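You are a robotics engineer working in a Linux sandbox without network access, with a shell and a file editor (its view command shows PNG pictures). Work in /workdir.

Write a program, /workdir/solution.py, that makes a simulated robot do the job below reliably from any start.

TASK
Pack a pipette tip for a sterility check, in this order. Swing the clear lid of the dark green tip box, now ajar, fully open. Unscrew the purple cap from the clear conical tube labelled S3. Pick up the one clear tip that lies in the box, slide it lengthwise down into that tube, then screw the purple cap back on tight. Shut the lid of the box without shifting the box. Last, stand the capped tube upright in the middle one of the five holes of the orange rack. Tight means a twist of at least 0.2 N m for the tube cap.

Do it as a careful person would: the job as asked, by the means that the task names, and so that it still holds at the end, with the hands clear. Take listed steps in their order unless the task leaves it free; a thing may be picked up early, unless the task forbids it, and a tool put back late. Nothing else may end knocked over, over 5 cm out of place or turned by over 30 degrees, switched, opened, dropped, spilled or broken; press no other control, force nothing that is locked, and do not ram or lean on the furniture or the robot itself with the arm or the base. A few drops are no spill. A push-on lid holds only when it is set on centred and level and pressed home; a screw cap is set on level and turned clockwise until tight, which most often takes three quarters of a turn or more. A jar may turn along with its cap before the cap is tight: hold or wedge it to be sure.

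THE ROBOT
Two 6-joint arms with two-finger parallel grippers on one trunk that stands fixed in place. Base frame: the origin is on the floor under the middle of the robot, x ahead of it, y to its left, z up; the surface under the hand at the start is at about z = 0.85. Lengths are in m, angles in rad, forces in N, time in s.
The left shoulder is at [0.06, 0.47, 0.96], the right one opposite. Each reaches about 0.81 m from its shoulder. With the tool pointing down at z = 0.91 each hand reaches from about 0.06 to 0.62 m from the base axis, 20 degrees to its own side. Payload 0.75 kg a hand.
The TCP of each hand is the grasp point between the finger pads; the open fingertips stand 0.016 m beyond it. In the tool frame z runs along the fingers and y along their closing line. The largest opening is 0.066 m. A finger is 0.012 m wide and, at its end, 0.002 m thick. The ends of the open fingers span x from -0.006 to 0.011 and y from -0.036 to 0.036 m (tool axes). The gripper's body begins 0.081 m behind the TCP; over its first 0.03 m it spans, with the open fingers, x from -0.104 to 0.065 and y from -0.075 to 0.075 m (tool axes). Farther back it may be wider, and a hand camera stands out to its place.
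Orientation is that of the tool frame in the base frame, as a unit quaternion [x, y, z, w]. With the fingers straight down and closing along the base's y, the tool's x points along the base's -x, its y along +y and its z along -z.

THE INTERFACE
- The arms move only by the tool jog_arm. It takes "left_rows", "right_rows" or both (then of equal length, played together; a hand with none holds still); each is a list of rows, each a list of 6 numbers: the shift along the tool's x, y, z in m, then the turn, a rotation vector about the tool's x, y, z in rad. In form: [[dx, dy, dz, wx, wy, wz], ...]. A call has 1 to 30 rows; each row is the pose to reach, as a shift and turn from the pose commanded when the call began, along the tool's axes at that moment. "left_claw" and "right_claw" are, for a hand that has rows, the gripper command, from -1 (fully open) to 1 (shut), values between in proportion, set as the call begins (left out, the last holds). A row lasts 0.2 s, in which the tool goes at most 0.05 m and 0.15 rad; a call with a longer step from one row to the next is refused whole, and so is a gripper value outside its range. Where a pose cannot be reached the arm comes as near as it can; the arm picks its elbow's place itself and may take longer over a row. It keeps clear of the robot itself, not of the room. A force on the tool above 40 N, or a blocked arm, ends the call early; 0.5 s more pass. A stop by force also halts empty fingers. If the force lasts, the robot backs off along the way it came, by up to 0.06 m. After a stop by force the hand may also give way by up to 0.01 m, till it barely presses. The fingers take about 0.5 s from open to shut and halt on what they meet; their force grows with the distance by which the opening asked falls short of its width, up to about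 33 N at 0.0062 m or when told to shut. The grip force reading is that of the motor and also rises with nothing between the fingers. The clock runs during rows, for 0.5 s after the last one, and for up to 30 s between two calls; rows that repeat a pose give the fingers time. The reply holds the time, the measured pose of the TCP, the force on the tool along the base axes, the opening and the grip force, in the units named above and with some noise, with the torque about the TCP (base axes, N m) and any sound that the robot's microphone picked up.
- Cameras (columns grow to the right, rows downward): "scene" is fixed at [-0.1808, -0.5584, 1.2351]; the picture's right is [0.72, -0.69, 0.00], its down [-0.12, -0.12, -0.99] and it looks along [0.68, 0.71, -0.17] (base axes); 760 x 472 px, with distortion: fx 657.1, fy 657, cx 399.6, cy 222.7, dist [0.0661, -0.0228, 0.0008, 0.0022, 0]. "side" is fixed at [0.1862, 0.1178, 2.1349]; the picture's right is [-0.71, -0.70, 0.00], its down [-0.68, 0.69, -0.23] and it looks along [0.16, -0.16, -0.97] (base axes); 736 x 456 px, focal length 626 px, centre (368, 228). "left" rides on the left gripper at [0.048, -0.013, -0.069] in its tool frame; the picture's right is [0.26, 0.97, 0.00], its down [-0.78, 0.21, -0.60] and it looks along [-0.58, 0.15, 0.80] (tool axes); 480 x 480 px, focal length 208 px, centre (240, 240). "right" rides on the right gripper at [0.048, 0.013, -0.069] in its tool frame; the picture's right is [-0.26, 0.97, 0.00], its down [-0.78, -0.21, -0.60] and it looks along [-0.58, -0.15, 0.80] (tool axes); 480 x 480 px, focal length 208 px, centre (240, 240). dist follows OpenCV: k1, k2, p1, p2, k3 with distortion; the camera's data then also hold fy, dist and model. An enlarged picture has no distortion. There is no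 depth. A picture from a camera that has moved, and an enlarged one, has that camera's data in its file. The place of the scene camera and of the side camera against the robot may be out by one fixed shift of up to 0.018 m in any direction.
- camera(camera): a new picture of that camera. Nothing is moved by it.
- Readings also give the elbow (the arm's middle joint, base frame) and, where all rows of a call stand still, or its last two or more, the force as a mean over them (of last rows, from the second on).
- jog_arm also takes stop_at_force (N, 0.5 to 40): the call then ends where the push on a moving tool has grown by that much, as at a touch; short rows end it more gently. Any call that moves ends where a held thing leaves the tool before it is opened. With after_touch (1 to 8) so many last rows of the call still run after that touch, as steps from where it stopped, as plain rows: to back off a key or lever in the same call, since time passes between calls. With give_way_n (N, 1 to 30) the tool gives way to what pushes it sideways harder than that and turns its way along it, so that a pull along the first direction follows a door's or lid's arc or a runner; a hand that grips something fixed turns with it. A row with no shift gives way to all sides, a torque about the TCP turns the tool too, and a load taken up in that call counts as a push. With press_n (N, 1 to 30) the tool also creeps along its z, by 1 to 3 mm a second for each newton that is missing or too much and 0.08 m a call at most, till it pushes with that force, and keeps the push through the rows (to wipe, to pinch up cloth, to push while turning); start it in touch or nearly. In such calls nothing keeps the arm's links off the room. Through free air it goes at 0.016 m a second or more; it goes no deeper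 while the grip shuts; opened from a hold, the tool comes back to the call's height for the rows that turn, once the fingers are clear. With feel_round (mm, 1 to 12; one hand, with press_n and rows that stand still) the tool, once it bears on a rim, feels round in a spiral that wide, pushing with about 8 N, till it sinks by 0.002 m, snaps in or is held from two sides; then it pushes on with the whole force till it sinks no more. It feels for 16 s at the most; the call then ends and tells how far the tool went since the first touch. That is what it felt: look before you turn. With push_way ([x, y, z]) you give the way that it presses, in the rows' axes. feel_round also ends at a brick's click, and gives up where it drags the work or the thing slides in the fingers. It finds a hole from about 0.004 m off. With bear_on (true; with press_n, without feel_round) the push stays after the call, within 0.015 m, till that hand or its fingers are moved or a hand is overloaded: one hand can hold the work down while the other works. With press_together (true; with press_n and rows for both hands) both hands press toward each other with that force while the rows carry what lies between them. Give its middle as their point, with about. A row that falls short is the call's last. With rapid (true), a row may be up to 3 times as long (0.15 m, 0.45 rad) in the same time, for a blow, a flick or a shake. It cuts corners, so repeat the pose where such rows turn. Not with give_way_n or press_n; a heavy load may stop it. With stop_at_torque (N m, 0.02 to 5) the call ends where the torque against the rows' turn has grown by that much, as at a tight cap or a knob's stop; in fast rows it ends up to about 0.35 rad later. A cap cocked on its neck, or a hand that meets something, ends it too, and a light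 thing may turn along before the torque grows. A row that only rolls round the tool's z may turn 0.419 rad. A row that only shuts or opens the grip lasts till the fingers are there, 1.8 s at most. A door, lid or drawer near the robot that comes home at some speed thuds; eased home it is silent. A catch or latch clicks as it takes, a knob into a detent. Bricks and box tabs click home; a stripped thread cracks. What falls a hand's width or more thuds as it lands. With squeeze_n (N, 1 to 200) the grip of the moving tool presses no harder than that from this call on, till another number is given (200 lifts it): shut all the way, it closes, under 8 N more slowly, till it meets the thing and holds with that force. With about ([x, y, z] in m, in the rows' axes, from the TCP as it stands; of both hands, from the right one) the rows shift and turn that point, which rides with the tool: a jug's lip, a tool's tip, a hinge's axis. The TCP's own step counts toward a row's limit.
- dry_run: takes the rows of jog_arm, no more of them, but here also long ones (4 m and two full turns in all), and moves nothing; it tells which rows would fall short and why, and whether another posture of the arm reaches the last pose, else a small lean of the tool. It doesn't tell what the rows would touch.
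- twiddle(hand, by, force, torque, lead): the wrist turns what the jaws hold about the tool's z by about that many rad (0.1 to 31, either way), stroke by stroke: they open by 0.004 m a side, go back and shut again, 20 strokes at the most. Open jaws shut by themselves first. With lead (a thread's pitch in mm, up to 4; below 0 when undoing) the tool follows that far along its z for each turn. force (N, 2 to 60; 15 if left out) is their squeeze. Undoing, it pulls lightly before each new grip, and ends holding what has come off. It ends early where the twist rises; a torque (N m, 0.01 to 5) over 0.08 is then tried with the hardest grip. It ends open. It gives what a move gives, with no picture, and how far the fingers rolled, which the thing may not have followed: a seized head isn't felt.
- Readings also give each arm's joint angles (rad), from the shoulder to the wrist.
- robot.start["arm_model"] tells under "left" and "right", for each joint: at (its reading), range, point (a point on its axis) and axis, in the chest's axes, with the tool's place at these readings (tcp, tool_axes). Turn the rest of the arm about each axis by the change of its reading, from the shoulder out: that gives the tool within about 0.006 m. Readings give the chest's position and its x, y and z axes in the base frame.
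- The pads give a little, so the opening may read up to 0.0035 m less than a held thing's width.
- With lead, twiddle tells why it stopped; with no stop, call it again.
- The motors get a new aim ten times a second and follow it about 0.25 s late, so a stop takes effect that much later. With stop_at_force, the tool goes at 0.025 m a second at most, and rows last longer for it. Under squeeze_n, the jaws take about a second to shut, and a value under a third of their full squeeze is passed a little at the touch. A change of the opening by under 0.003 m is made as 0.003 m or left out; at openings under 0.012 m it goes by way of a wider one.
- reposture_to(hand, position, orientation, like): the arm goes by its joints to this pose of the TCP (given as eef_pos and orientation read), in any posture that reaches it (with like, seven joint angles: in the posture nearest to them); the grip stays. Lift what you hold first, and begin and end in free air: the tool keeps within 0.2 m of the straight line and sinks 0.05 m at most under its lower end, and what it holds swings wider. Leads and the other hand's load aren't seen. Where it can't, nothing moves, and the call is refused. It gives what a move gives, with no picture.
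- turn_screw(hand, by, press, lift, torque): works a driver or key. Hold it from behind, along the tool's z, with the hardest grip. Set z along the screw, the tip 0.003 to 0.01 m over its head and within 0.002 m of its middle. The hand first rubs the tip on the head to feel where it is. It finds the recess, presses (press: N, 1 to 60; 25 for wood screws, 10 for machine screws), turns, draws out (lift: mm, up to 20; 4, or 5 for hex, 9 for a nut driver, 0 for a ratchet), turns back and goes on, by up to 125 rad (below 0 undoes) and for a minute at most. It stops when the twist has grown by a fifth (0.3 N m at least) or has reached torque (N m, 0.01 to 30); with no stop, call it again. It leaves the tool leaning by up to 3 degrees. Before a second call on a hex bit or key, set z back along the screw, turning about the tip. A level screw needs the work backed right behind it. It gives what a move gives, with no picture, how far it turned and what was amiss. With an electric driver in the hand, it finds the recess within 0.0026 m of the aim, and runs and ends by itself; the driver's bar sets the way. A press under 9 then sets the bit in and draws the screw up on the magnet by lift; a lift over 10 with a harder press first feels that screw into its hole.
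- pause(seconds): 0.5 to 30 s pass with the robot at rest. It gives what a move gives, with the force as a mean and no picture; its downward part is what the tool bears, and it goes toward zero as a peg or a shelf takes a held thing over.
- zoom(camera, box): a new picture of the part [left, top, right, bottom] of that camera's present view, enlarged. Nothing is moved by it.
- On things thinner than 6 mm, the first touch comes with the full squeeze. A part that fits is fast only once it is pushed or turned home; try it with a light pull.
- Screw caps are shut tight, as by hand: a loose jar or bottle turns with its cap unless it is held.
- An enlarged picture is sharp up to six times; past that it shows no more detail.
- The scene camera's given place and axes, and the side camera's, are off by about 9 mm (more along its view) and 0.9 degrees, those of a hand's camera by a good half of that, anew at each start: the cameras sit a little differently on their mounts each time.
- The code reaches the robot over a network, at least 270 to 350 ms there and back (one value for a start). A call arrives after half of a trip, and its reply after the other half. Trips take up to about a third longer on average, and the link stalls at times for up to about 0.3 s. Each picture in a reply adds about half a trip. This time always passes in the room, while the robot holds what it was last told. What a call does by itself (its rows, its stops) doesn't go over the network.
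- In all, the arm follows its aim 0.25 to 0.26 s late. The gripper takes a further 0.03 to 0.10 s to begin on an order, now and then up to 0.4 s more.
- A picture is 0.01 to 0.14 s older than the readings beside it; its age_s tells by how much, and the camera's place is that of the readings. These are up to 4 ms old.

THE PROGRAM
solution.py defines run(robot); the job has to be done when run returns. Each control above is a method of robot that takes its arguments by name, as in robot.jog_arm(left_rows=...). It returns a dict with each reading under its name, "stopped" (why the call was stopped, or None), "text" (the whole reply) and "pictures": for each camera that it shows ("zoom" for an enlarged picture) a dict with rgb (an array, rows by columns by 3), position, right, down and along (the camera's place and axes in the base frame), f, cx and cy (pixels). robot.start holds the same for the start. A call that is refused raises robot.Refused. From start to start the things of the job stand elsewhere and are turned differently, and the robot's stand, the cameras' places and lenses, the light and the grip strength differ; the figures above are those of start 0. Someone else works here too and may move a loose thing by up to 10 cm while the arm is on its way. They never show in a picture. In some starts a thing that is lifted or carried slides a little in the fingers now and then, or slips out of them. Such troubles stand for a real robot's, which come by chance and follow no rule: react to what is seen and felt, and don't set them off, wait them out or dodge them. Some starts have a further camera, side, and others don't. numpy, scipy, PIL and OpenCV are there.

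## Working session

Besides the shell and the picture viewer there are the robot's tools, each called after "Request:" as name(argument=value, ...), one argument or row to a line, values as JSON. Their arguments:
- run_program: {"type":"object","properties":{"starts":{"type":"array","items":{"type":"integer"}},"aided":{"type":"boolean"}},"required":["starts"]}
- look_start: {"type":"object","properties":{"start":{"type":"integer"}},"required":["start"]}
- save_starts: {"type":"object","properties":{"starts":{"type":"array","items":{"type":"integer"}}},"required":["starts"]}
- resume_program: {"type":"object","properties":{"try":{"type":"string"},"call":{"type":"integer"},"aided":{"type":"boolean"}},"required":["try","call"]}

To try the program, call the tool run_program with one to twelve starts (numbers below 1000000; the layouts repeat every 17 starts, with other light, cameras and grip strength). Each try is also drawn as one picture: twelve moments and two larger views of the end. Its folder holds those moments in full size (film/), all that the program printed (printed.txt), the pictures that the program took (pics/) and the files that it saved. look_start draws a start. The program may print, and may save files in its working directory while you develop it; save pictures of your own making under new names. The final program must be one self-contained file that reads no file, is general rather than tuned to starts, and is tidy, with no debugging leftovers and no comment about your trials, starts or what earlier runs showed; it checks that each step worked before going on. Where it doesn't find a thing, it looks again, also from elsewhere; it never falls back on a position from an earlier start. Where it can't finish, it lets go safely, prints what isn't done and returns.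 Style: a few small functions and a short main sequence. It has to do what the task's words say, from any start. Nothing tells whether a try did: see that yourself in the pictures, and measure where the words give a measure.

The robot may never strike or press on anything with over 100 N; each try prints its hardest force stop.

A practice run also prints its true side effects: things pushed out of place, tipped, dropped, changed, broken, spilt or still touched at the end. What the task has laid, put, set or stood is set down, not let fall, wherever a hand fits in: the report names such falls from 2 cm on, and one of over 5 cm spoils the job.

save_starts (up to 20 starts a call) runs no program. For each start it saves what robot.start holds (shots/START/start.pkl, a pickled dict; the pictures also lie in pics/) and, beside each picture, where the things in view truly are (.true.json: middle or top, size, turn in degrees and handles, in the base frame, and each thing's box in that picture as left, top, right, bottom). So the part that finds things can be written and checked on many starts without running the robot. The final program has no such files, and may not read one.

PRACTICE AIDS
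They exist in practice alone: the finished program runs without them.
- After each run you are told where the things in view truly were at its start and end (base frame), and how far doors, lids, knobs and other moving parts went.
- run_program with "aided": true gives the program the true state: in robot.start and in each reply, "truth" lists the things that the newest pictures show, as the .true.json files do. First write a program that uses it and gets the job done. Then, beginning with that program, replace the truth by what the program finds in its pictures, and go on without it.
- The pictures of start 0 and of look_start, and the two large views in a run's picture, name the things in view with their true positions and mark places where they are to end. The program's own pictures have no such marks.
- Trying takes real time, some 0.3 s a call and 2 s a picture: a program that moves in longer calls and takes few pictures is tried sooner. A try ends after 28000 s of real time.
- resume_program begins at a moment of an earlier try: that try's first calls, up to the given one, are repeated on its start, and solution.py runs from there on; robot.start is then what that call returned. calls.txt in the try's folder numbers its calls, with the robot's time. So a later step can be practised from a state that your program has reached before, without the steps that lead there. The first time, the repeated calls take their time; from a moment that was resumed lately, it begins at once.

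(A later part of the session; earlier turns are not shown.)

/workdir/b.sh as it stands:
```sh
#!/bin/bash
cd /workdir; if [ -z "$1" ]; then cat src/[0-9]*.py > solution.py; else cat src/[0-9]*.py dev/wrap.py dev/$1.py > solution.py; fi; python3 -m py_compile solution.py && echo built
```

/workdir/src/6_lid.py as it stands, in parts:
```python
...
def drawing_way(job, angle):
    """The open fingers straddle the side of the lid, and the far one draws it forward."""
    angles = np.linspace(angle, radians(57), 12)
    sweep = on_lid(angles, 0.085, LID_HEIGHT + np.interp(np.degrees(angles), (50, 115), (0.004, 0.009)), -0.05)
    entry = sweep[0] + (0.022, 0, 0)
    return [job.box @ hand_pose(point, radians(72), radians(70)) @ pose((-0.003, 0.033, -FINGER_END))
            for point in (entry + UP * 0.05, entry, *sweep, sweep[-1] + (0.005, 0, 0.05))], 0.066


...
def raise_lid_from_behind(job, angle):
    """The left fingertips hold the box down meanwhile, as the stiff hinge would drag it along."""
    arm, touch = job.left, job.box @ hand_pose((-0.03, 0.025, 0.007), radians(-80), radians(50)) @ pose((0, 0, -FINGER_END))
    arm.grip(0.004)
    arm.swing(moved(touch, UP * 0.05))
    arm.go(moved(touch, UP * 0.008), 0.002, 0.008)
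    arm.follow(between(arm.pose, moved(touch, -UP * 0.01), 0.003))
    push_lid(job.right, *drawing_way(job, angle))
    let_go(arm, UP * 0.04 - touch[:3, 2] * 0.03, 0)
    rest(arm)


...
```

```bash
cd /workdir; cat src/7_tube.py
```

```text
# ---------------------------------------------------------------- taking hold and letting go

def hold(arm, width, name, force=200):
    arm.source = arm.pose
    arm.grip(0, force)
    check_hold(arm, width, name)


def check_hold(arm, width, name):
    if not -0.005 < arm.opening - width < 0.003:
        raise Trouble(f"the {arm.side} hand hasn't got {name}")


def let_go(arm, back=UP * 0.06, gap=0.018):
    """Opens the fingers by the gap and draws them back by this shift."""
    arm.grip(arm.opening + gap)
    arm.source = None
    arm.go(moved(arm.pose, back), 0.02)
    arm.grip(0.066)


def over_cap(arm, cap, lean, heading=None):
    """The pose in which the fingertips hold the cap."""
    heading = bearing(cap - arm.shoulder) if heading is None else heading
    return hand_pose(cap, heading, lean) @ pose((-0.003 * (lean > 0), 0, -0.011 + 0.004 * np.sin(lean)))


def least_lean(arm, places):
    """The least lean at which the hand reaches the cap at all these places."""
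    for lean in np.radians(np.arange(0, 60, 3)):
        if all(arm.reaches(over_cap(arm, place, lean)) for place in places):
            return lean
    raise Trouble(f"the tube is out of the {arm.side} arm's reach")


def take_cap(job, arm, grasp_at):
    """Grips the cap in the pose that grasp_at gives for its place; gives how far the hand is off that pose."""
    guess = job.cap
    arm.swing(moved(grasp_at(guess), UP * 0.06))
    job.cap = find_cap(arm, guess[2], guess)
    if np.linalg.norm(job.cap - guess) > 0.025:
        raise Trouble("the cap isn't where it was")
    arm.grip(0.05)
    arm.go(moved(grasp_at(job.cap), UP * 0.022), 0.0025)
    arm.go(grasp_at(job.cap), 0.0016, 0.008)
    hold(arm, 2 * CAP_RADIUS, "the cap")
    offset = inverse(grasp_at(job.cap)) @ arm.pose
    offset[1, 3] = 0
    return offset


# ---------------------------------------------------------------- the tube

def work_place(job):
    """The place before the box that is nearest to the tube, and where both hands can work on it."""
    near = apply(inverse(job.box), job.cap)
    x = near[0] if -0.155 < near[0] < -0.117 else -0.13
    for y in np.arange(max(near[1], 0.04), -0.1, -0.005):
        place = apply(job.box, (x, y, near[2]))
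        if job.right.reaches(hand_pose(place + UP * 0.05, 0)):
            return place
    raise Trouble("there is no place for the tube that both hands reach")


def carry_tube(job, hand_at, corners):
    """Takes the tube, which the left hand holds by its cap, through these places of the cap."""
    for corner in corners:
        job.left.follow(between(job.left.pose, hand_at(corner), 0.01))
        check_hold(job.left, 2 * CAP_RADIUS, "the tube")


def bring_tube_near(job):
    arm, place = job.left, work_place(job)
    if np.linalg.norm(place - job.cap) < 0.008:
        return
    lean = least_lean(arm, [job.cap + UP * 0.06, place + UP * 0.06])
    offset = take_cap(job, arm, lambda cap: over_cap(arm, cap, lean))
    place[2] = job.cap[2]

    def hand_at(cap):
        return over_cap(arm, cap, lean) @ offset

    carry_tube(job, hand_at, np.array([job.cap, (place[0], *job.cap[1:]), place]) + UP * 0.012)
    arm.go(hand_at(place + UP * 0.006), 0.002, 0.004)
    arm.go(hand_at(place - UP * 0.001), 0.003, 0.002)
    let_go(arm)
    job.cap = find_cap(arm, place[2], place)


def hold_tube(job):
    """The left hand takes the standing tube from the side."""
    def grasp_at(cap):
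        return hand_pose(cap - UP * 0.035, bearing(cap - arm.shoulder), radians(87)) @ pose((0, 0, -0.005))

    bring_tube_near(job)
    arm, guess = job.left, job.cap
    arm.swing(moved(grasp_at(guess) @ pose((0, 0, -0.07)), UP * 0.02))
    job.cap = find_cap(arm, guess[2], guess)
    if np.linalg.norm(job.cap - guess) > 0.015:
        raise Trouble("the tube isn't where it was")
    arm.grip(0.055)
    arm.go(grasp_at(job.cap) @ pose((0, 0, -0.035)), 0.0025)
    arm.go(grasp_at(job.cap), 0.0016, 0.008)
    hold(arm, 2 * TUBE_RADIUS, "the tube")
    arm.bear_down(0.005)


def release_tube(job):
    arm = job.left
    arm.follow(between(arm.pose, moved(arm.pose, UP * (arm.source[2, 3] - arm.pose[2, 3] - 0.001)), 0.002))
    job.cap = job.seat
    let_go(arm, arm.pose[:3, 2] * -0.06)
    rest(arm)


def find_hole(arm, hole, foot):
    """Brings the tube's foot, given in the hand's frame, into the hole: by sight, and anew if it bears on the rim."""
    upright = arm.pose
    for tries in range(12):
        arm.go(moved(upright, hole + UP * 0.004 - apply(upright, foot)), 0.0012, 0.004)
        seen = fit_foot(arm.look(hole, 0.04), apply(arm.pose, foot))
        if seen is None:
            raise Trouble("the tube's foot isn't over the rack")
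        foot = apply(inverse(arm.pose), seen)
        print("foot", ((seen - hole) * 1000).round(1), end=" ")
        if np.linalg.norm((seen - hole)[:2]) < 0.0012 + 0.0003 * tries:
            arm.follow(between(arm.pose, moved(arm.pose, hole - UP * 0.008 - seen), 0.002))
            print("depth", ((apply(arm.pose, foot) - hole) * 1000).round(1))
            if apply(arm.pose, foot)[2] < hole[2] - 0.004:
                return moved(upright, hole - apply(upright, foot))
    raise Trouble("the tube doesn't go into the hole")


def stand_tube_in_rack(job):
    arm, height = job.left, job.bench + RACK_HEIGHT
    arm.swing(viewpoint(arm, apply(job.box, (0.03, 0.22, -0.035)), 0, 10, 0, 0.2))
    rack = find_rack(arm, height)
    above = rack[:3, 3] + UP * (CAP_LEVEL + 0.012)
    lean = least_lean(arm, [job.cap + UP * 0.06, above])
    offset = take_cap(job, arm, lambda cap: over_cap(arm, cap, lean))
    foot = apply(inverse(over_cap(arm, job.cap, lean) @ offset), (*job.cap[:2], job.bench))
    corner = np.array([job.cap[0], above[1], job.cap[2] + 0.012])
    carry_tube(job, lambda cap: over_cap(arm, cap, lean) @ offset, [job.cap + UP * 0.012, corner, (*corner[:2], above[2]), above])
    _, share, scatter = fit_rims(arm.look(rack[:3, 3], 0.12), rack, RACK_HOLES, RACK_HOLE_RADIUS, (0.002, 0.0012), UP)
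    print("rack again %.2f %.2f" % (share, scatter))
    entered = find_hole(arm, rack[:3, 3], foot)
    arm.source = moved(entered, UP * (RACK_FLOOR - RACK_HEIGHT - 0.001))
    arm.go(arm.source, 0.003, 0.005)
    let_go(arm)
    job.cap = find_cap(arm, job.bench + CAP_LEVEL, above - UP * 0.063)
    if np.linalg.norm(job.cap - (above - UP * 0.063)) > 0.008:
        raise Trouble("the tube doesn't stand in the middle hole")
    rest(arm)


# ---------------------------------------------------------------- the cap

def upright_on(job, cap, heading):
    """The pose of the upright right hand on the cap, at this heading from that of its arm."""
    return over_cap(job.right, cap, 0, bearing(cap - job.right.shoulder) + heading)


def regrip_cap(job, heading, height):
    job.right.grip(0.046)
    job.right.go(upright_on(job, job.seat + UP * height, heading), 0.002)
    hold(job.right, 2 * CAP_RADIUS, "the cap")


def turn_cap(arm, angle, rise):
    """Turns the upright hand counter-clockwise and raises it."""
    arm.follow(between(arm.pose, moved(arm.pose, UP * rise) @ pose(turn=-UP * angle), angle=0.13))


def unscrew_cap(job):
    arm = job.right
    take_cap(job, arm, lambda cap: upright_on(job, cap, -STROKE))
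    job.seat_in_hand = apply(inverse(job.left.pose), job.cap)
    for stroke in range(3):
        if stroke:
            regrip_cap(job, -STROKE, 0.002 * stroke)
        for _ in range(4):
            turn_cap(arm, STROKE / 4, 0.0004)
    let_go(arm)
    job.cap = job.seat + UP * THREAD
    take_cap(job, arm, lambda cap: upright_on(job, cap, 0))
    print("loose", ((job.cap - job.seat) * 1000).round(1))
    job.seat_in_hand = apply(inverse(job.left.pose), job.cap - UP * THREAD)
    seat = job.seat
    arm.grip(0, 8)
    arm.follow(between(arm.pose, moved(arm.pose, UP * 0.02), 0.003))
    if job.seat[2] > seat[2] + 0.006 or arm.pose[2, 3] < arm.source[2, 3] + 0.012:
        raise Trouble("the cap doesn't come off")
    check_hold(arm, 2 * CAP_RADIUS, "the cap")
    lay_cap_down(job)


def lay_cap_down(job):
    arm = job.right
    place = apply(job.box, (-0.135, apply(inverse(job.box), job.seat)[1] - 0.14, CAP_HEIGHT / 2 - TRAY_HEIGHT))
    goal = over_cap(arm, place, 0, bearing(job.box[:, 0]))
    arm.grip(0)
    arm.go(moved(goal, UP * 0.135), 0.01)
    arm.go(moved(goal, UP * 0.015))
    arm.look()
    arm.go(goal, 0.002, 0.004)
    let_go(arm)
    job.cap = find_cap(arm, place[2], place)
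    arm.go(moved(goal, UP * 0.16), 0.02)


def set_cap_on_tube(job):
    arm = job.right
    offset = take_cap(job, arm, lambda cap: over_cap(arm, cap, 0, bearing(job.box[:, 0])))
    arm.go(moved(arm.pose, UP * 0.135), 0.01)
    check_hold(arm, 2 * CAP_RADIUS, "the cap")
    arm.go(upright_on(job, job.seat + UP * 0.025, 0) @ offset)
    check_hold(arm, 2 * CAP_RADIUS, "the cap")
    target = job.seat + UP * 0.025
    cap = fit_cap(arm.look(target, 0.04), target[2])
    for k, aside in enumerate([np.zeros(3), *circle(6) * 0.0025, *circle(8) * 0.0045]):
        arm.go(upright_on(job, job.seat + aside + UP * 0.013, 0) @ offset, 0.0013)
        job.left.look(job.seat, 0.04)
        goal = upright_on(job, job.seat + aside + UP * THREAD, 0) @ offset
        arm.follow(between(arm.pose, moved(goal, -UP * 0.004), 0.003))
        print("sunk", round((arm.pose[2, 3] - goal[2, 3]) * 1000, 1), end=" ")
        if arm.pose[2, 3] < goal[2, 3] + 0.0025:
            return
    raise Trouble("the cap doesn't go onto the tube")


def screw_cap_on(job):
    arm = job.right
    set_cap_on_tube(job)
    for part in range(25):
        if part and part % 5 == 0:
            regrip_cap(job, 0, THREAD * max(1 - part / 11, 0))
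        turn_cap(arm, -STROKE / 5, -0.0015 if part < 5 else -0.0005)
        if (arm.twist - job.left.twist) / 2 > TIGHT:
            break
    else:
        raise Trouble("the cap doesn't get tight")
    print("tight", part, round((arm.twist - job.left.twist) / 2, 2))
    if part < 6:
        raise Trouble("the cap sits askew")
    let_go(arm)
    rest(arm)


# ---------------------------------------------------------------- the tip

def over_tip(arm, tip):
    """The pose in which the fingertips stand on both sides of the tip's wide end, just clear of the ground."""
    point = apply(tip, (0.009, 0, 0))
    for lean in np.radians(np.arange(0, 40, 2)):
        hand = hand_pose(point, bearing(point - arm.shoulder), lean)
        hand = hand @ pose(turn=UP * bearing(tip[:3, 0] @ hand[:3, :3]))
        depth = TIP_RADIUS - 0.0008 - abs(hand[2, :2]) @ (0.005, 0.009)
        grasp = hand @ pose((-0.003, 0, depth - FINGER_END))
        if arm.reaches(grasp):
            return grasp
    raise Trouble("the tip is out of reach")


def pick_tip(job):
    """Gives the tip's frame in that of the right hand."""
    arm = job.right
    tip = job.box @ pose((-0.02, 0, TIP_RADIUS), -UP * np.pi / 2)
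    arm.swing(over_tip(arm, tip) @ pose((0, 0, -0.08)))
    guess = apply(tip, (TIP_LENGTH / 2, 0, 0))
    tip = fit_tip(arm.look(guess, 0.08), guess)
    if tip is None:
        raise Trouble("the tip isn't to be seen")
    grasp = over_tip(arm, tip)
    arm.grip(0.018)
    arm.go(grasp @ pose((0, 0, -0.015)), 0.002)
    arm.go(grasp, 0.0012, 0.005)
    hold(arm, 2 * TIP_RADIUS, "the tip", 12)
    held = inverse(arm.pose) @ tip
    arm.go(arm.pose @ pose((0, 0, -0.04)), 0.01, 0.008)
    check_hold(arm, 2 * TIP_RADIUS, "the tip")
    return pose(held[:3, 3] * (1, 0, 1), (0, np.arctan2(-held[2, 0], held[0, 0]), 0))


def pack_tip(job):
    arm, held = job.right, pick_tip(job)

    def with_point_at(height):
        end = job.seat + UP * (0.003 + height + TIP_LENGTH)
        return hand_pose(end, bearing(end - arm.shoulder), np.pi / 2) @ inverse(held)

    job.held = held
    arm.swing(with_point_at(0.03), apply(held, (TIP_LENGTH, 0, 0)))
    arm.go(with_point_at(0.02), 0.002)
    check_hold(arm, 2 * TIP_RADIUS, "the tip")
    job.left.look(job.seat + UP * 0.06, 0.06)
    arm.go(with_point_at(0.026 - TIP_LENGTH), 0.0025, 0.008)
    check_hold(arm, 2 * TIP_RADIUS, "the tip")
    let_go(arm, UP * 0.02 - arm.pose[:3, 2] * 0.05)
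```

```bash
cd /workdir; sed -i 's/angles = np.linspace(angle, radians(57), 12)/angles = np.linspace(angle, radians(62), 12)/' src/6_lid.py; sed -i 's/arm.swing(moved(touch, UP \* 0.05))/arm.swing(moved(touch, UP * 0.035))/' src/6_lid.py; cat dev/t15.py; cat dev/mv.py; cat dev/tr.py; cat dev/lk.py; ./b.sh x5
```

```text
exec(open('/workdir/dev/lib.py').read())
d,th=shot(14); job=Job(Fake(d)); A=job.left; C=hand_cloud(0.004)
for bx in((0.42,-0.2),(0.42,-0.15),(0.47,-0.15),(0.52,-0.05)):
    job.box=pose((*bx,0.94)); t=hand_pose((-0.03,0.025,0.007),radians(-80),radians(50))@pose((0,0,-FINGER_END)); P=apply(t,C); g=job.box@t
    print(np.degrees(A.posture(moved(g,UP*0.05))).round(),np.degrees(A.posture(g)).round(),[round(np.linalg.norm(apply(moved(g,UP*h),(0,0,-0.2))-A.shoulder),3) for h in(0,0.05)],'low',P[:,2].min())
print('tube',min(np.hypot(np.maximum(np.hypot(P[:,0]+0.11,P[:,1]-y)-0.0175,0),np.maximum(P[:,2]-0.026,0)).min() for y in np.arange(-0.05,0.25,0.01)))
for a in(65,57,50): print(a,sdbox(in_lid(P,radians(a)),(0,-0.0645,0),(0.098,0.0645,0.032)).min())
job.box=np.eye(4); way,op=drawing_way(job,LID_OPEN); print('hands',min(cKDTree(apply(g,hand_cloud(op,0.004))).query(P)[0].min() for g in way))
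exec(open('/workdir/dev/lib.py').read())
# changes of a thing's true place, per call
def runs(spec): return [os.path.basename(d).replace('_start','_') for d in sorted(glob.glob('/workdir/runs/%s*'%spec.replace('_','_start')),key=lambda d:int(d.split('start')[1]))]
def logs(run): return pickle.load(open('/workdir/runs/'+run.replace('_','_start')+'/log.pkl','rb'))
if __name__=='__main__':
  for run in runs(sys.argv[1]):
    L=logs(run)['log']; last=None; out=[]; lid=None; l0=None
    for n,name,k,r in L:
        t=r.get('truth',{})
        if 'tip box lid' in t: l0,lid=lid,t['tip box lid']['now']
        if 'tip box' in t:
            c=np.r_[np.array(t['tip box']['centre'][:2])*1000,t['tip box']['yaw']]
            if last is not None and abs(c-last).max()>0.5: out.append('#%d lid%.0f>%.0f %s'%(n,l0,lid,(c-last).round().astype(int)))
            last=c
    print(run,' | '.join(out))
exec(open('/workdir/dev/lib.py').read())
run,lo,hi=sys.argv[1],int(sys.argv[2]),int(sys.argv[3]); L,looks=load(run); names=sys.argv[4].split(',') if len(sys.argv)>4 else []
N=dict(lid='tip box lid',box='tip box',tube='sample tube',cap='tube cap',tip='fresh pipette tip',rack='tube rack')
for n,name,k,r in L:
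    if not lo<=n<=hi: continue
    if name=='follow': print('     miss',r['miss'].round(1)); continue
    if 'clock' not in r: print(n,name); continue
    side='left' if 'left_rows' in k or k.get('hand')=='left' else 'right'
    out='%d %s %s t=%.0f rows=%d'%(n,name[:6],side[0],r['clock'],len(k.get(side+'_rows',[])))+' p=%s op=%.4f F=%s Tz=%.2f q6=%.2f'%(np.round(r[side+'_eef_pos'],4),r[side+'_opening'],np.round(r[side+'_ft_force']).astype(int),r[side+'_torque'][2],r[side+'_joint angles'][6])
    for a in names:
        t=r['truth'].get(N[a])
        if t: out+=' %s%s'%(a,t['now'] if a=='lid' else '%s y%s t%s'%(t['centre'],t.get('yaw'),t.get('tilt')))
    print(out)
    if name=='twiddle' or r['stopped'] or 'press_n' in k or 'sound' in r['text']: print('      ',{a:b for a,b in k.items() if 'rows' not in a},[x for x in r['text'].split('\n') if not x.startswith(('left_','right_','chest','clock'))], [a for a in r if not a.startswith(('left_','right_','chest','clock'))])
exec(open('/workdir/dev/lib.py').read())
ims=[]
for spec in sys.argv[2:]:
    run,lo,hi=spec.split(':'); L,looks=load(run); ims+=[bgr(l) for l in looks if int(lo)<=l['n']<=int(hi)]
c=int(sys.argv[1])
while len(ims)%c: ims.append(ims[0]*0)
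im=np.vstack([np.hstack(ims[i:i+c]) for i in range(0,len(ims),c)]); s=min(1,1600/im.shape[1]); cv2.imwrite('v/a.png',cv2.resize(im,None,fx=s,fy=s,interpolation=cv2.INTER_AREA))
built
```

Request:
run_program(
  starts=[102,104,106,107,110,112,114,115,116,118,122,128],
  aided=true,
)

```text
start 102: the program ran to its end; ended at 637 s after 339 calls; force stops 0; side effects: none; picture: runs/016_start102/film.png
truly, at the start (base frame, m): tip box lid middle [0.437, -0.15, 0.972], turned to 29.8 degrees (shut 0.0, open 115.0); sample tube middle [0.369, -0.018, 0.906], turned -96.0 degrees; fresh pipette tip middle [0.399, -0.194, 0.943], turned 8.0 degrees; tube rack hole 3 top [0.463, 0.11, 0.854], turned -90.0 degrees; tube cap middle [0.369, -0.018, 0.96], turned -96.0 degrees; tip box middle [0.42, -0.15, 0.895], turned -90.0 degrees; sample pot cap middle [0.569, -0.096, 0.901], turned -90.0 degrees; pipette plunger middle [0.59, -0.45, 1.096], slid to -0.0 (shut 0.0, open 0.014); dispensing stand middle [0.41, 0.725, 0.98], turned -90.0 degrees; sample pot middle [0.569, -0.096, 0.877], turned -90.0 degrees; hand pipette middle [0.59, -0.45, 0.985], turned -90.0 degrees; tube rack middle [0.463, 0.11, 0.877], turned -90.0 degrees
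truly, at the end (base frame, m): tip box lid middle [0.422, -0.148, 0.95], turned to -0.0 degrees (shut 0.0, open 115.0); sample tube middle [0.463, 0.108, 0.91], turned -46.0 degrees; fresh pipette tip middle [0.463, 0.106, 0.904], turned 62.0 degrees; tube rack hole 3 top [0.463, 0.11, 0.854], turned -90.0 degrees; pipette plunger middle [0.59, -0.45, 1.096], slid to -0.0 (shut 0.0, open 0.014); hand pipette middle [0.59, -0.45, 0.985], turned -90.0 degrees; tip box middle [0.423, -0.148, 0.895], turned -92.0 degrees; tube cap middle [0.463, 0.108, 0.965], turned 51.0 degrees; pipette stand middle [0.59, -0.45, 0.959], turned -90.0 degrees
truly, parts that move: tip box lid turns from 0 (shut) to 115 (open) degrees: 29.8 at the start, -0 to 115 on the way, -0 at the end; pipette plunger slides from 0 (shut) to 14 (open) mm: -0 at the start, -0 to -0 on the way, -0 at the end; tip drawer slides from 0 (shut) to 380 (open) mm: 0 at the start, 0 to 0 on the way, 0 at the end
=70 =90 =125 loose [-1.8  3.7  6.1]
=181 =206 sunk -1.1 tight 10 0.28
=250 =258 =304 rack again 0.72 0.08
foot [0.1 0.5 3.8] depth [-0.1  0.5 -8.8]
=335

start 104: the program ran to its end; ended at 643 s after 343 calls; force stops 0; side effects: none; picture: runs/016_start104/film.png
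truly, at the start (base frame, m): tip box lid middle [0.437, -0.15, 0.972], turned to 29.8 degrees (shut 0.0, open 115.0); sample tube middle [0.46, -0.037, 0.906], turned 147.0 degrees; fresh pipette tip middle [0.399, -0.194, 0.943], turned 8.0 degrees; tube rack hole 3 top [0.463, 0.11, 0.854], turned -90.0 degrees; tip box middle [0.42, -0.15, 0.895], turned -90.0 degrees; tube cap middle [0.46, -0.037, 0.96], turned 147.0 degrees; sample pot cap middle [0.569, -0.096, 0.901], turned -90.0 degrees; pipette plunger middle [0.59, -0.45, 1.096], slid to -0.0 (shut 0.0, open 0.014); dispensing stand middle [0.41, 0.725, 0.98], turned -90.0 degrees; sample pot middle [0.569, -0.096, 0.877], turned -90.0 degrees; hand pipette middle [0.59, -0.45, 0.985], turned -90.0 degrees; glass vial middle [0.62, -0.011, 0.943], turned -77.0 degrees; glass vial middle [0.62, 0.005, 0.943], turned -64.0 degrees; glass vial middle [0.62, 0.021, 0.943], turned -101.0 degrees; tube rack middle [0.463, 0.11, 0.877], turned -90.0 degrees
truly, at the end (base frame, m): tip box lid middle [0.424, -0.149, 0.95], turned to -0.0 degrees (shut 0.0, open 115.0); sample tube middle [0.464, 0.11, 0.91], turned 136.0 degrees; fresh pipette tip middle [0.464, 0.108, 0.904], turned 40.0 degrees; tube rack hole 3 top [0.463, 0.11, 0.854], turned -90.0 degrees; pipette plunger middle [0.59, -0.45, 1.096], slid to -0.0 (shut 0.0, open 0.014); hand pipette middle [0.59, -0.45, 0.985], turned -90.0 degrees; tip box middle [0.425, -0.149, 0.895], turned -93.0 degrees; tube cap middle [0.464, 0.11, 0.964], turned -106.0 degrees; pipette stand middle [0.59, -0.45, 0.959], turned -90.0 degrees
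truly, parts that move: tip box lid turns from 0 (shut) to 115 (open) degrees: 29.8 at the start, -0 to 115 on the way, -0 at the end; pipette plunger slides from 0 (shut) to 14 (open) mm: -0 at the start, -0 to -0 on the way, -0 at the end; tip drawer slides from 0 (shut) to 380 (open) mm: 0 at the start, 0 to 0 on the way, 0 at the end
=63 =83 =118 loose [-0.   0.5  5.6]
=176 =203 sunk -1.5 tight 11 0.3
=251 =259 =306 rack again 0.77 0.11
foot [-0.9  0.8  3.2] depth [ 0.2 -0.5 -8.3]
=339

start 106: the program ran to its end; ended at 574 s after 313 calls; force stops 4, the hardest at 40 N; side effects: none; picture: runs/016_start106/film.png
truly, at the start (base frame, m): tip box lid middle [0.437, -0.2, 0.972], turned to 29.8 degrees (shut 0.0, open 115.0); sample tube middle [0.322, -0.029, 0.906], turned -161.0 degrees; fresh pipette tip middle [0.399, -0.244, 0.943], turned 8.0 degrees; tube rack hole 3 top [0.463, 0.06, 0.854], turned -90.0 degrees; tip box middle [0.42, -0.2, 0.895], turned -90.0 degrees; tube cap middle [0.322, -0.029, 0.96], turned -161.0 degrees; pipette plunger middle [0.59, -0.5, 1.096], slid to -0.0 (shut 0.0, open 0.014); dispensing stand middle [0.41, 0.675, 0.98], turned -90.0 degrees; hand pipette middle [0.59, -0.5, 0.985], turned -90.0 degrees; sample pot cap middle [0.569, -0.146, 0.901], turned -90.0 degrees; sample pot middle [0.569, -0.146, 0.877], turned -90.0 degrees; pipette stand middle [0.59, -0.5, 0.959], turned -90.0 degrees; glass vial middle [0.62, -0.061, 0.943], turned -77.0 degrees; carboy cap middle [0.704, 0.667, 1.034], turned -90.0 degrees
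truly, at the end (base frame, m): tip box lid middle [0.515, -0.201, 0.963], turned to 115.0 degrees (shut 0.0, open 115.0); sample tube middle [0.293, -0.024, 0.906], turned -153.0 degrees; fresh pipette tip middle [0.294, -0.028, 0.9], turned 39.0 degrees; tube rack hole 3 top [0.463, 0.06, 0.854], turned -90.0 degrees; tip box middle [0.423, -0.201, 0.895], turned -90.0 degrees; tube cap middle [0.293, -0.024, 0.961], turned -30.0 degrees; sample pot cap middle [0.569, -0.146, 0.901], turned -90.0 degrees; sample pot middle [0.569, -0.146, 0.877], turned -90.0 degrees; tube rack middle [0.463, 0.06, 0.877], turned -90.0 degrees; glass vial middle [0.62, -0.061, 0.943], turned -77.0 degrees; glass vial middle [0.62, -0.045, 0.943], turned -64.0 degrees; glass vial middle [0.62, -0.029, 0.943], turned -101.0 degrees; glass vial middle [0.62, -0.013, 0.943], turned -88.0 degrees; glass bottle middle [0.664, -0.126, 0.921], turned -86.0 degrees; glass vial middle [0.62, 0.004, 0.943], turned -75.0 degrees; glass vial middle [0.641, -0.013, 0.943], turned -85.0 degrees
truly, parts that move: tip box lid turns from 0 (shut) to 115 (open) degrees: 29.8 at the start, 29.8 to 115 on the way, 115 at the end; pipette plunger slides from 0 (shut) to 14 (open) mm: -0 at the start, -0 to -0 on the way, -0 at the end
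=61 =81 =113 loose [-0.8  1.7  4.8]
=170 =196 sunk -2.1 tight 10 0.3
=244 =252   #261 stopped in row 4 (left hand): the force on the tool passed its limit at 40 N (the readings are from after the stop); the commanded pose is now the measured one
shut_lid: the left arm was stopped: stopped in row 4 (left hand): the force on the tool passed its limit at 40 N (the readings are from after the stop); the commanded pose is now the measured one
  #276 stopped in row 4 (left hand): the force on the tool passed its limit at 40 N (the readings are from after the stop); the commanded pose is now the measured one
shut_lid: the left arm was stopped: stopped in row 4 (left hand): the force on the tool passed its limit at 40 N (the readings are from after the stop); the commanded pose is now the measured one
  #290 stopped in row 4 (left hand): the force on the tool passed its limit at 40 N (the readings are from after the stop); the commanded pose is now the measured one
shut_lid: the left arm was stopped: stopped in row 4 (left hand): the force on the tool passed its limit at 40 N (the readings are from after the stop); the commanded pose is now the measured one
  #304 stopped in row 4 (left hand): the force on the tool passed its limit at 40 N (the readings are from after the stop); the commanded pose is now the measured one
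shut_lid: the left arm was stopped: stopped in row 4 (left hand): the force on the tool passed its limit at 40 N (the readings are from after the stop); the commanded pose is now the measured one
GAVE UP shut_lid

start 107: the program ran to its end; ended at 653 s after 340 calls; force stops 0; side effects: none; picture: runs/016_start107/film.png
truly, at the start (base frame, m): tip box lid middle [0.487, -0.15, 0.972], turned to 29.8 degrees (shut 0.0, open 115.0); sample tube middle [0.378, -0.077, 0.906], turned 87.0 degrees; fresh pipette tip middle [0.449, -0.194, 0.943], turned 8.0 degrees; tube rack hole 3 top [0.513, 0.11, 0.854], turned -90.0 degrees; tube cap middle [0.378, -0.077, 0.96], turned 87.0 degrees; tip box middle [0.47, -0.15, 0.895], turned -90.0 degrees; dispensing stand middle [0.46, 0.725, 0.98], turned -90.0 degrees; pipette plunger middle [0.64, -0.45, 1.096], slid to -0.0 (shut 0.0, open 0.014)
truly, at the end (base frame, m): tip box lid middle [0.476, -0.146, 0.95], turned to -0.0 degrees (shut 0.0, open 115.0); sample tube middle [0.513, 0.112, 0.91], turned 111.0 degrees; fresh pipette tip middle [0.513, 0.11, 0.904], turned 53.0 degrees; tube rack hole 3 top [0.513, 0.11, 0.854], turned -90.0 degrees; pipette plunger middle [0.64, -0.45, 1.096], slid to -0.0 (shut 0.0, open 0.014); hand pipette middle [0.64, -0.45, 0.985], turned -90.0 degrees; tip box middle [0.477, -0.146, 0.895], turned -95.0 degrees; tube cap middle [0.513, 0.112, 0.965], turned -118.0 degrees
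truly, parts that move: tip box lid turns from 0 (shut) to 115 (open) degrees: 29.8 at the start, -0 to 115 on the way, -0 at the end; pipette plunger slides from 0 (shut) to 14 (open) mm: -0 at the start, -0 to -0 on the way, -0 at the end; tip drawer slides from 0 (shut) to 380 (open) mm: 0 at the start, 0 to 0 on the way, 0 at the end
=65 =85 =125 loose [-0.6  0.8  5.5]
=179 =205 sunk -1.6 tight 10 0.26
=248 =256 =302 rack again 0.83 0.12
foot [ 0.7 -0.3  6.1] depth [-0.1 -0.1 -8.6]
=336

start 110: the program ran to its end; ended at 638 s after 329 calls; force stops 0; side effects: none; picture: runs/016_start110/film.png
truly, at the start (base frame, m): tip box lid middle [0.437, -0.15, 0.972], turned to 29.8 degrees (shut 0.0, open 115.0); sample tube middle [0.37, 0.057, 0.906], turned -26.0 degrees; fresh pipette tip middle [0.399, -0.194, 0.943], turned 8.0 degrees; tube rack hole 3 top [0.463, 0.11, 0.854], turned -90.0 degrees; tube cap middle [0.37, 0.057, 0.96], turned -26.0 degrees; tip box middle [0.42, -0.15, 0.895], turned -90.0 degrees; tube rack middle [0.463, 0.11, 0.877], turned -90.0 degrees; sample pot cap middle [0.569, -0.096, 0.901], turned -90.0 degrees; glass vial middle [0.62, 0.086, 0.943], turned -99.0 degrees; glass vial middle [0.62, 0.07, 0.943], turned -62.0 degrees; glass vial middle [0.62, 0.102, 0.943], turned -86.0 degrees; glass vial middle [0.62, 0.053, 0.943], turned -75.0 degrees; glass vial middle [0.62, 0.118, 0.943], turned -73.0 degrees; glass vial middle [0.62, 0.037, 0.943], turned -88.0 degrees; glass vial middle [0.62, 0.021, 0.943], turned -101.0 degrees; glass vial middle [0.62, 0.005, 0.943], turned -64.0 degrees
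truly, at the end (base frame, m): tip box lid middle [0.423, -0.148, 0.95], turned to -0.0 degrees (shut 0.0, open 115.0); sample tube middle [0.462, 0.111, 0.91], turned -36.0 degrees; fresh pipette tip middle [0.467, 0.115, 0.904], turned 41.0 degrees; tube rack hole 3 top [0.463, 0.11, 0.854], turned -90.0 degrees; pipette plunger middle [0.59, -0.45, 1.096], slid to -0.0 (shut 0.0, open 0.014); hand pipette middle [0.59, -0.45, 0.985], turned -90.0 degrees; tip box middle [0.424, -0.148, 0.895], turned -93.0 degrees; tube cap middle [0.462, 0.111, 0.964], turned 85.0 degrees; pipette stand middle [0.59, -0.45, 0.959], turned -90.0 degrees
truly, parts that move: tip box lid turns from 0 (shut) to 115 (open) degrees: 29.8 at the start, -0 to 115 on the way, -0 at the end; pipette plunger slides from 0 (shut) to 14 (open) mm: -0 at the start, -0 to -0 on the way, -0 at the end
=63 =83 =117 loose [-0.3  0.6  5.4]
=171 =197 sunk -1.2 tight 11 0.45
=241 =249 =295 rack again 0.67 0.10
foot [-0.  -1.   4.7] depth [ 0.1 -0.3 -6.7]
=325

start 112: the program ran to its end; ended at 688 s after 368 calls; force stops 0; side effects: none; picture: runs/016_start112/film.png
truly, at the start (base frame, m): tip box lid middle [0.437, -0.15, 0.972], turned to 29.8 degrees (shut 0.0, open 115.0); sample tube middle [0.36, 0.036, 0.906], turned 13.0 degrees; fresh pipette tip middle [0.399, -0.194, 0.943], turned 8.0 degrees; tube rack hole 3 top [0.463, 0.11, 0.854], turned -90.0 degrees; tip box middle [0.42, -0.15, 0.895], turned -90.0 degrees; tube cap middle [0.36, 0.036, 0.96], turned 13.0 degrees; sample pot cap middle [0.569, -0.096, 0.901], turned -90.0 degrees; dispensing stand middle [0.41, 0.725, 0.98], turned -90.0 degrees; pipette plunger middle [0.59, -0.45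, 1.096], slid to -0.0 (shut 0.0, open 0.014); sample pot middle [0.569, -0.096, 0.877], turned -90.0 degrees; hand pipette middle [0.59, -0.45, 0.985], turned -90.0 degrees; glass vial middle [0.62, -0.011, 0.943], turned -77.0 degrees; glass vial middle [0.62, 0.005, 0.943], turned -64.0 degrees
truly, at the end (base frame, m): tip box lid middle [0.424, -0.146, 0.95], turned to -0.0 degrees (shut 0.0, open 115.0); sample tube middle [0.462, 0.109, 0.91], turned 20.0 degrees; fresh pipette tip middle [0.465, 0.111, 0.904], turned 63.0 degrees; tube rack hole 3 top [0.463, 0.11, 0.854], turned -90.0 degrees; pipette plunger middle [0.59, -0.45, 1.096], slid to -0.0 (shut 0.0, open 0.014); hand pipette middle [0.59, -0.45, 0.985], turned -90.0 degrees; tube cap middle [0.462, 0.109, 0.965], turned 153.0 degrees; tip box middle [0.425, -0.147, 0.895], turned -94.0 degrees; pipette stand middle [0.59, -0.45, 0.959], turned -90.0 degrees
truly, parts that move: tip box lid turns from 0 (shut) to 115 (open) degrees: 29.8 at the start, -0 to 115 on the way, -0 at the end; pipette plunger slides from 0 (shut) to 14 (open) mm: -0 at the start, -0 to -0 on the way, -0 at the end
=64 =84 =116 loose [0.9 1.1 4.6]
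=175 =200 sunk 2.6 sunk 3.1 sunk 3.0 sunk 3.5 sunk 3.7 sunk 4.0 sunk -0.6 tight 10 0.32
=279 =287 =331 rack again 0.71 0.09
foot [-2.3  0.3  3.7] foot [0.7 1.3 4.4] depth [ 1.2 -0.4 -9.2]
=364

start 114: the program ran to its end; ended at 633 s after 327 calls; force stops 0; side effects: none; picture: runs/016_start114/film.png
truly, at the start (base frame, m): tip box lid middle [0.437, -0.15, 0.972], turned to 29.8 degrees (shut 0.0, open 115.0); sample tube middle [0.335, -0.016, 0.906], turned 95.0 degrees; fresh pipette tip middle [0.399, -0.194, 0.943], turned 8.0 degrees; tube rack hole 3 top [0.463, 0.11, 0.854], turned -90.0 degrees; tube cap middle [0.335, -0.016, 0.96], turned 95.0 degrees; tip box middle [0.42, -0.15, 0.895], turned -90.0 degrees; sample pot cap middle [0.569, -0.096, 0.901], turned -90.0 degrees; dispensing stand middle [0.41, 0.725, 0.98], turned -90.0 degrees; sample pot middle [0.569, -0.096, 0.877], turned -90.0 degrees; hand pipette middle [0.59, -0.45, 0.985], turned -90.0 degrees; glass vial middle [0.62, -0.011, 0.943], turned -77.0 degrees; glass vial middle [0.62, 0.005, 0.943], turned -64.0 degrees; glass vial middle [0.62, 0.021, 0.943], turned -101.0 degrees; tube rack middle [0.463, 0.11, 0.877], turned -90.0 degrees
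truly, at the end (base frame, m): tip box lid middle [0.422, -0.146, 0.95], turned to -0.0 degrees (shut 0.0, open 115.0); sample tube middle [0.465, 0.11, 0.91], turned 125.0 degrees; fresh pipette tip middle [0.463, 0.108, 0.904], turned 61.0 degrees; tube rack hole 3 top [0.463, 0.11, 0.854], turned -90.0 degrees; pipette plunger middle [0.59, -0.45, 1.096], slid to -0.0 (shut 0.0, open 0.014); hand pipette middle [0.59, -0.45, 0.985], turned -90.0 degrees; tip box middle [0.423, -0.146, 0.895], turned -94.0 degrees; tube cap middle [0.465, 0.11, 0.965], turned -161.0 degrees; pipette stand middle [0.59, -0.45, 0.959], turned -90.0 degrees
truly, parts that move: tip box lid turns from 0 (shut) to 115 (open) degrees: 29.8 at the start, -0 to 115 on the way, -0 at the end; pipette plunger slides from 0 (shut) to 14 (open) mm: -0 at the start, -0 to -0 on the way, -0 at the end
=59 =79 =110 loose [ 0.5 -0.7  8.4]
=165 =190 sunk 0.5 tight 12 0.3
=238 =246 =292 rack again 0.77 0.09
foot [-0.9 -0.   2.9] depth [-0.1  1.5 -7.7]
=323

start 115: the program ran to its end; ended at 623 s after 337 calls; force stops 0; side effects: none; picture: runs/016_start115/film.png
truly, at the start (base frame, m): tip box lid middle [0.437, -0.15, 0.972], turned to 29.8 degrees (shut 0.0, open 115.0); sample tube middle [0.291, 0.011, 0.906], turned -99.0 degrees; fresh pipette tip middle [0.399, -0.194, 0.943], turned 8.0 degrees; tip box middle [0.42, -0.15, 0.895], turned -90.0 degrees; tube cap middle [0.291, 0.011, 0.96], turned -99.0 degrees; pipette plunger middle [0.59, -0.45, 1.096], slid to -0.0 (shut 0.0, open 0.014); dispensing stand middle [0.41, 0.725, 0.98], turned -90.0 degrees; hand pipette middle [0.59, -0.45, 0.985], turned -90.0 degrees; sample pot cap middle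 [0.569, -0.096, 0.901], turned -90.0 degrees; sample pot middle [0.569, -0.096, 0.877], turned -90.0 degrees
truly, at the end (base frame, m): tip box lid middle [0.424, -0.148, 0.95], turned to -0.0 degrees (shut 0.0, open 115.0); sample tube middle [0.463, 0.109, 0.91], turned -64.0 degrees; fresh pipette tip middle [0.462, 0.113, 0.904], turned 46.0 degrees; tube rack hole 3 top [0.463, 0.11, 0.854], turned -90.0 degrees; pipette plunger middle [0.59, -0.45, 1.096], slid to -0.0 (shut 0.0, open 0.014); hand pipette middle [0.59, -0.45, 0.985], turned -90.0 degrees; tip box middle [0.425, -0.148, 0.895], turned -94.0 degrees; tube cap middle [0.463, 0.109, 0.964], turned 24.0 degrees; pipette stand middle [0.59, -0.45, 0.959], turned -90.0 degrees
truly, parts that move: tip box lid turns from 0 (shut) to 115 (open) degrees: 29.8 at the start, -0 to 115 on the way, -0 at the end; pipette plunger slides from 0 (shut) to 14 (open) mm: -0 at the start, -0 to -0 on the way, -0 at the end
=65 =85 =122 loose [-2.   2.   6.8]
=178 =202 sunk -2.7 tight 11 0.26
=250 =258 =303 rack again 0.86 0.08
foot [-0.6 -0.6  5.1] depth [ 0.5 -0.3 -8.1]
=333

start 116: the program ran to its end; ended at 671 s after 342 calls; force stops 0; side effects: none; picture: runs/016_start116/film.png
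truly, at the start (base frame, m): tip box lid middle [0.537, -0.05, 0.972], turned to 29.8 degrees (shut 0.0, open 115.0); sample tube middle [0.397, 0.027, 0.906], turned 141.0 degrees; fresh pipette tip middle [0.499, -0.094, 0.943], turned 8.0 degrees; tube rack hole 3 top [0.563, 0.21, 0.854], turned -90.0 degrees; tube cap middle [0.397, 0.027, 0.96], turned 141.0 degrees; tip box middle [0.52, -0.05, 0.895], turned -90.0 degrees; tube rack middle [0.563, 0.21, 0.877], turned -90.0 degrees
truly, at the end (base frame, m): tip box lid middle [0.525, -0.045, 0.95], turned to -0.0 degrees (shut 0.0, open 115.0); sample tube middle [0.563, 0.21, 0.91], turned 156.0 degrees; fresh pipette tip middle [0.567, 0.209, 0.904], turned 46.0 degrees; tube rack hole 3 top [0.563, 0.21, 0.854], turned -90.0 degrees; tube cap middle [0.563, 0.21, 0.964], turned -90.0 degrees; pipette plunger middle [0.69, -0.35, 1.096], slid to -0.0 (shut 0.0, open 0.014); tube rack middle [0.563, 0.21, 0.877], turned -90.0 degrees; hand pipette middle [0.69, -0.35, 0.985], turned -90.0 degrees
truly, parts that move: tip box lid turns from 0 (shut) to 115 (open) degrees: 29.8 at the start, -0 to 115 on the way, -0 at the end; pipette plunger slides from 0 (shut) to 14 (open) mm: -0 at the start, -0 to -0 on the way, -0 at the end; tip drawer slides from 0 (shut) to 380 (open) mm: 0 at the start, 0 to 0 on the way, 0 at the end; tube drawer slides from 0 (shut) to 380 (open) mm: 0 at the start, 0 to 0 on the way, 0 at the end
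=54 =75 =110 loose [-0.4  1.8  6. ]
=169 =195 sunk -1.6 tight 11 0.36
=244 =252 =299 rack again 0.65 0.09
foot [-1.8  2.1  2. ] foot [-0.2 -1.3  4.1] depth [-0.6 -0.3 -8.9]
=338

start 118: the program ran to its end; ended at 281 s after 176 calls; force stops 0; side effects: none; picture: runs/016_start118/film.png
truly, at the start (base frame, m): tip box lid middle [0.437, -0.15, 0.972], turned to 29.8 degrees (shut 0.0, open 115.0); sample tube middle [0.356, -0.022, 0.906], turned 73.0 degrees; fresh pipette tip middle [0.399, -0.194, 0.943], turned 8.0 degrees; tube rack hole 3 top [0.463, 0.11, 0.854], turned -90.0 degrees; tube cap middle [0.356, -0.022, 0.96], turned 73.0 degrees; tip box middle [0.42, -0.15, 0.895], turned -90.0 degrees; sample pot cap middle [0.569, -0.096, 0.901], turned -90.0 degrees; sample pot middle [0.569, -0.096, 0.877], turned -90.0 degrees; dispensing stand middle [0.41, 0.725, 0.98], turned -90.0 degrees; pipette plunger middle [0.59, -0.45, 1.096], slid to -0.0 (shut 0.0, open 0.014); hand pipette middle [0.59, -0.45, 0.985], turned -90.0 degrees; glass vial middle [0.62, -0.011, 0.943], turned -77.0 degrees; glass vial middle [0.62, 0.005, 0.943], turned -64.0 degrees; tube rack middle [0.463, 0.11, 0.877], turned -90.0 degrees; glass vial middle [0.62, 0.021, 0.943], turned -101.0 degrees; glass vial middle [0.62, 0.037, 0.943], turned -88.0 degrees
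truly, at the end (base frame, m): tip box lid middle [0.513, -0.15, 0.963], turned to 115.0 degrees (shut 0.0, open 115.0); sample tube middle [0.291, -0.019, 0.906], turned 67.0 degrees; fresh pipette tip middle [0.399, -0.194, 0.943], turned 8.0 degrees; tube rack hole 3 top [0.463, 0.11, 0.854], turned -90.0 degrees; pipette plunger middle [0.59, -0.45, 1.096], slid to -0.0 (shut 0.0, open 0.014); hand pipette middle [0.59, -0.45, 0.985], turned -90.0 degrees; tip box middle [0.42, -0.15, 0.895], turned -90.0 degrees; tube cap middle [0.291, -0.019, 0.96], turned 67.0 degrees; pipette stand middle [0.59, -0.45, 0.959], turned -90.0 degrees
truly, parts that move: tip box lid turns from 0 (shut) to 115 (open) degrees: 29.8 at the start, 29.8 to 115 on the way, 115 at the end; pipette plunger slides from 0 (shut) to 14 (open) mm: -0 at the start, -0 to -0 on the way, -0 at the end
=56 =76   #110 short by 0.009 m and 0.035 rad)
hold_tube: something is in the way of the left hand
  #114 short by 0.013 m and 0.07 rad)
hold_tube: the tube isn't where it was
hold_tube: the tube isn't where it was
hold_tube: the tube isn't where it was
GAVE UP hold_tube

start 122: the program ran to its end; ended at 507 s after 289 calls; force stops 0; side effects: sample is still touched; picture: runs/016_start122/film.png
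truly, at the start (base frame, m): tip box lid middle [0.437, -0.2, 0.972], turned to 29.8 degrees (shut 0.0, open 115.0); sample tube middle [0.306, -0.045, 0.906], turned 123.0 degrees; fresh pipette tip middle [0.399, -0.244, 0.943], turned 8.0 degrees; tube rack hole 3 top [0.463, 0.06, 0.854], turned -90.0 degrees; tube cap middle [0.306, -0.045, 0.96], turned 123.0 degrees; tip box middle [0.42, -0.2, 0.895], turned -90.0 degrees; dispensing stand middle [0.41, 0.675, 0.98], turned -90.0 degrees; sample pot cap middle [0.569, -0.146, 0.901], turned -90.0 degrees; sample pot middle [0.569, -0.146, 0.877], turned -90.0 degrees; glass vial middle [0.62, -0.061, 0.943], turned -77.0 degrees; tube rack middle [0.463, 0.06, 0.877], turned -90.0 degrees; hand pipette middle [0.59, -0.5, 0.985], turned -90.0 degrees; glass vial middle [0.62, -0.045, 0.943], turned -64.0 degrees; glass vial middle [0.62, -0.029, 0.943], turned -101.0 degrees; carboy cap middle [0.705, 0.667, 1.034], turned -90.0 degrees
truly, at the end (base frame, m): tip box lid middle [0.513, -0.199, 0.963], turned to 115.0 degrees (shut 0.0, open 115.0); sample tube middle [0.29, -0.049, 0.907], turned 122.0 degrees; fresh pipette tip middle [0.29, -0.046, 0.9], turned 39.0 degrees; tube rack hole 3 top [0.463, 0.06, 0.854], turned -90.0 degrees; tube cap middle [0.311, -0.101, 0.856], turned -31.0 degrees; tip box middle [0.421, -0.2, 0.895], turned -90.0 degrees; tube rack middle [0.463, 0.06, 0.877], turned -90.0 degrees; sample pot cap middle [0.569, -0.146, 0.901], turned -90.0 degrees; sample pot middle [0.569, -0.146, 0.877], turned -90.0 degrees; glass vial middle [0.62, -0.045, 0.943], turned -64.0 degrees; glass vial middle [0.62, -0.061, 0.943], turned -77.0 degrees; glass vial middle [0.62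, -0.029, 0.943], turned -101.0 degrees; glass vial middle [0.62, -0.013, 0.943], turned -88.0 degrees; glass vial middle [0.62, 0.003, 0.943], turned -75.0 degrees; glass vial middle [0.62, 0.02, 0.943], turned -62.0 degrees; glass vial middle [0.62, 0.036, 0.943], turned -99.0 degrees
truly, parts that move: tip box lid turns from 0 (shut) to 115 (open) degrees: 29.8 at the start, 29.8 to 115 on the way, 115 at the end; pipette plunger slides from 0 (shut) to 14 (open) mm: -0 at the start, -0 to -0 on the way, -0 at the end
=62 =83 =115 loose [ 0.5 -0.3  5.4]
=168 =192 sunk 2.6 sunk 3.0 sunk 2.4   #222 heard: thud
screw_cap_on: the right hand hasn't got the cap
screw_cap_on: the cap isn't where it was
screw_cap_on: the right arm can't get there: it found no way there; nothing moved
screw_cap_on: the right arm can't get there: it found no way there; nothing moved
GAVE UP screw_cap_on

start 128: the program ran to its end; ended at 638 s after 337 calls; force stops 0; side effects: none; picture: runs/016_start128/film.png
truly, at the start (base frame, m): tip box lid middle [0.437, -0.15, 0.972], turned to 29.8 degrees (shut 0.0, open 115.0); sample tube middle [0.327, -0.05, 0.906], turned -64.0 degrees; fresh pipette tip middle [0.399, -0.194, 0.943], turned 8.0 degrees; tube rack hole 3 top [0.463, 0.11, 0.854], turned -90.0 degrees; tube cap middle [0.327, -0.05, 0.96], turned -64.0 degrees; tip box middle [0.42, -0.15, 0.895], turned -90.0 degrees; pipette plunger middle [0.59, -0.45, 1.096], slid to -0.0 (shut 0.0, open 0.014); dispensing stand middle [0.41, 0.725, 0.98], turned -90.0 degrees; sample pot cap middle [0.569, -0.096, 0.901], turned -90.0 degrees; hand pipette middle [0.59, -0.45, 0.985], turned -90.0 degrees; sample pot middle [0.569, -0.096, 0.877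], turned -90.0 degrees
truly, at the end (base frame, m): tip box lid middle [0.424, -0.147, 0.95], turned to -0.0 degrees (shut 0.0, open 115.0); sample tube middle [0.463, 0.11, 0.91], turned -39.0 degrees; fresh pipette tip middle [0.466, 0.114, 0.904], turned 45.0 degrees; tube rack hole 3 top [0.463, 0.11, 0.854], turned -90.0 degrees; pipette plunger middle [0.59, -0.45, 1.096], slid to -0.0 (shut 0.0, open 0.014); hand pipette middle [0.59, -0.45, 0.985], turned -90.0 degrees; tube cap middle [0.463, 0.11, 0.964], turned 53.0 degrees; tip box middle [0.425, -0.147, 0.895], turned -93.0 degrees; pipette stand middle [0.59, -0.45, 0.959], turned -90.0 degrees; tube rack middle [0.463, 0.11, 0.877], turned -90.0 degrees
truly, parts that move: tip box lid turns from 0 (shut) to 115 (open) degrees: 29.8 at the start, -0 to 115 on the way, -0 at the end; pipette plunger slides from 0 (shut) to 14 (open) mm: -0 at the start, -0 to -0 on the way, -0 at the end; tip drawer slides from 0 (shut) to 380 (open) mm: 0 at the start, 0 to 0 on the way, 0 at the end
=63 =83 =119 loose [-0.8  2.8  6.1]
=176 =202 sunk -1.0 tight 11 0.42
=248 =256 =303 rack again 0.83 0.08
foot [-1.  -0.5  3.5] depth [ 0.3 -1.6 -7.3]
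=333
```

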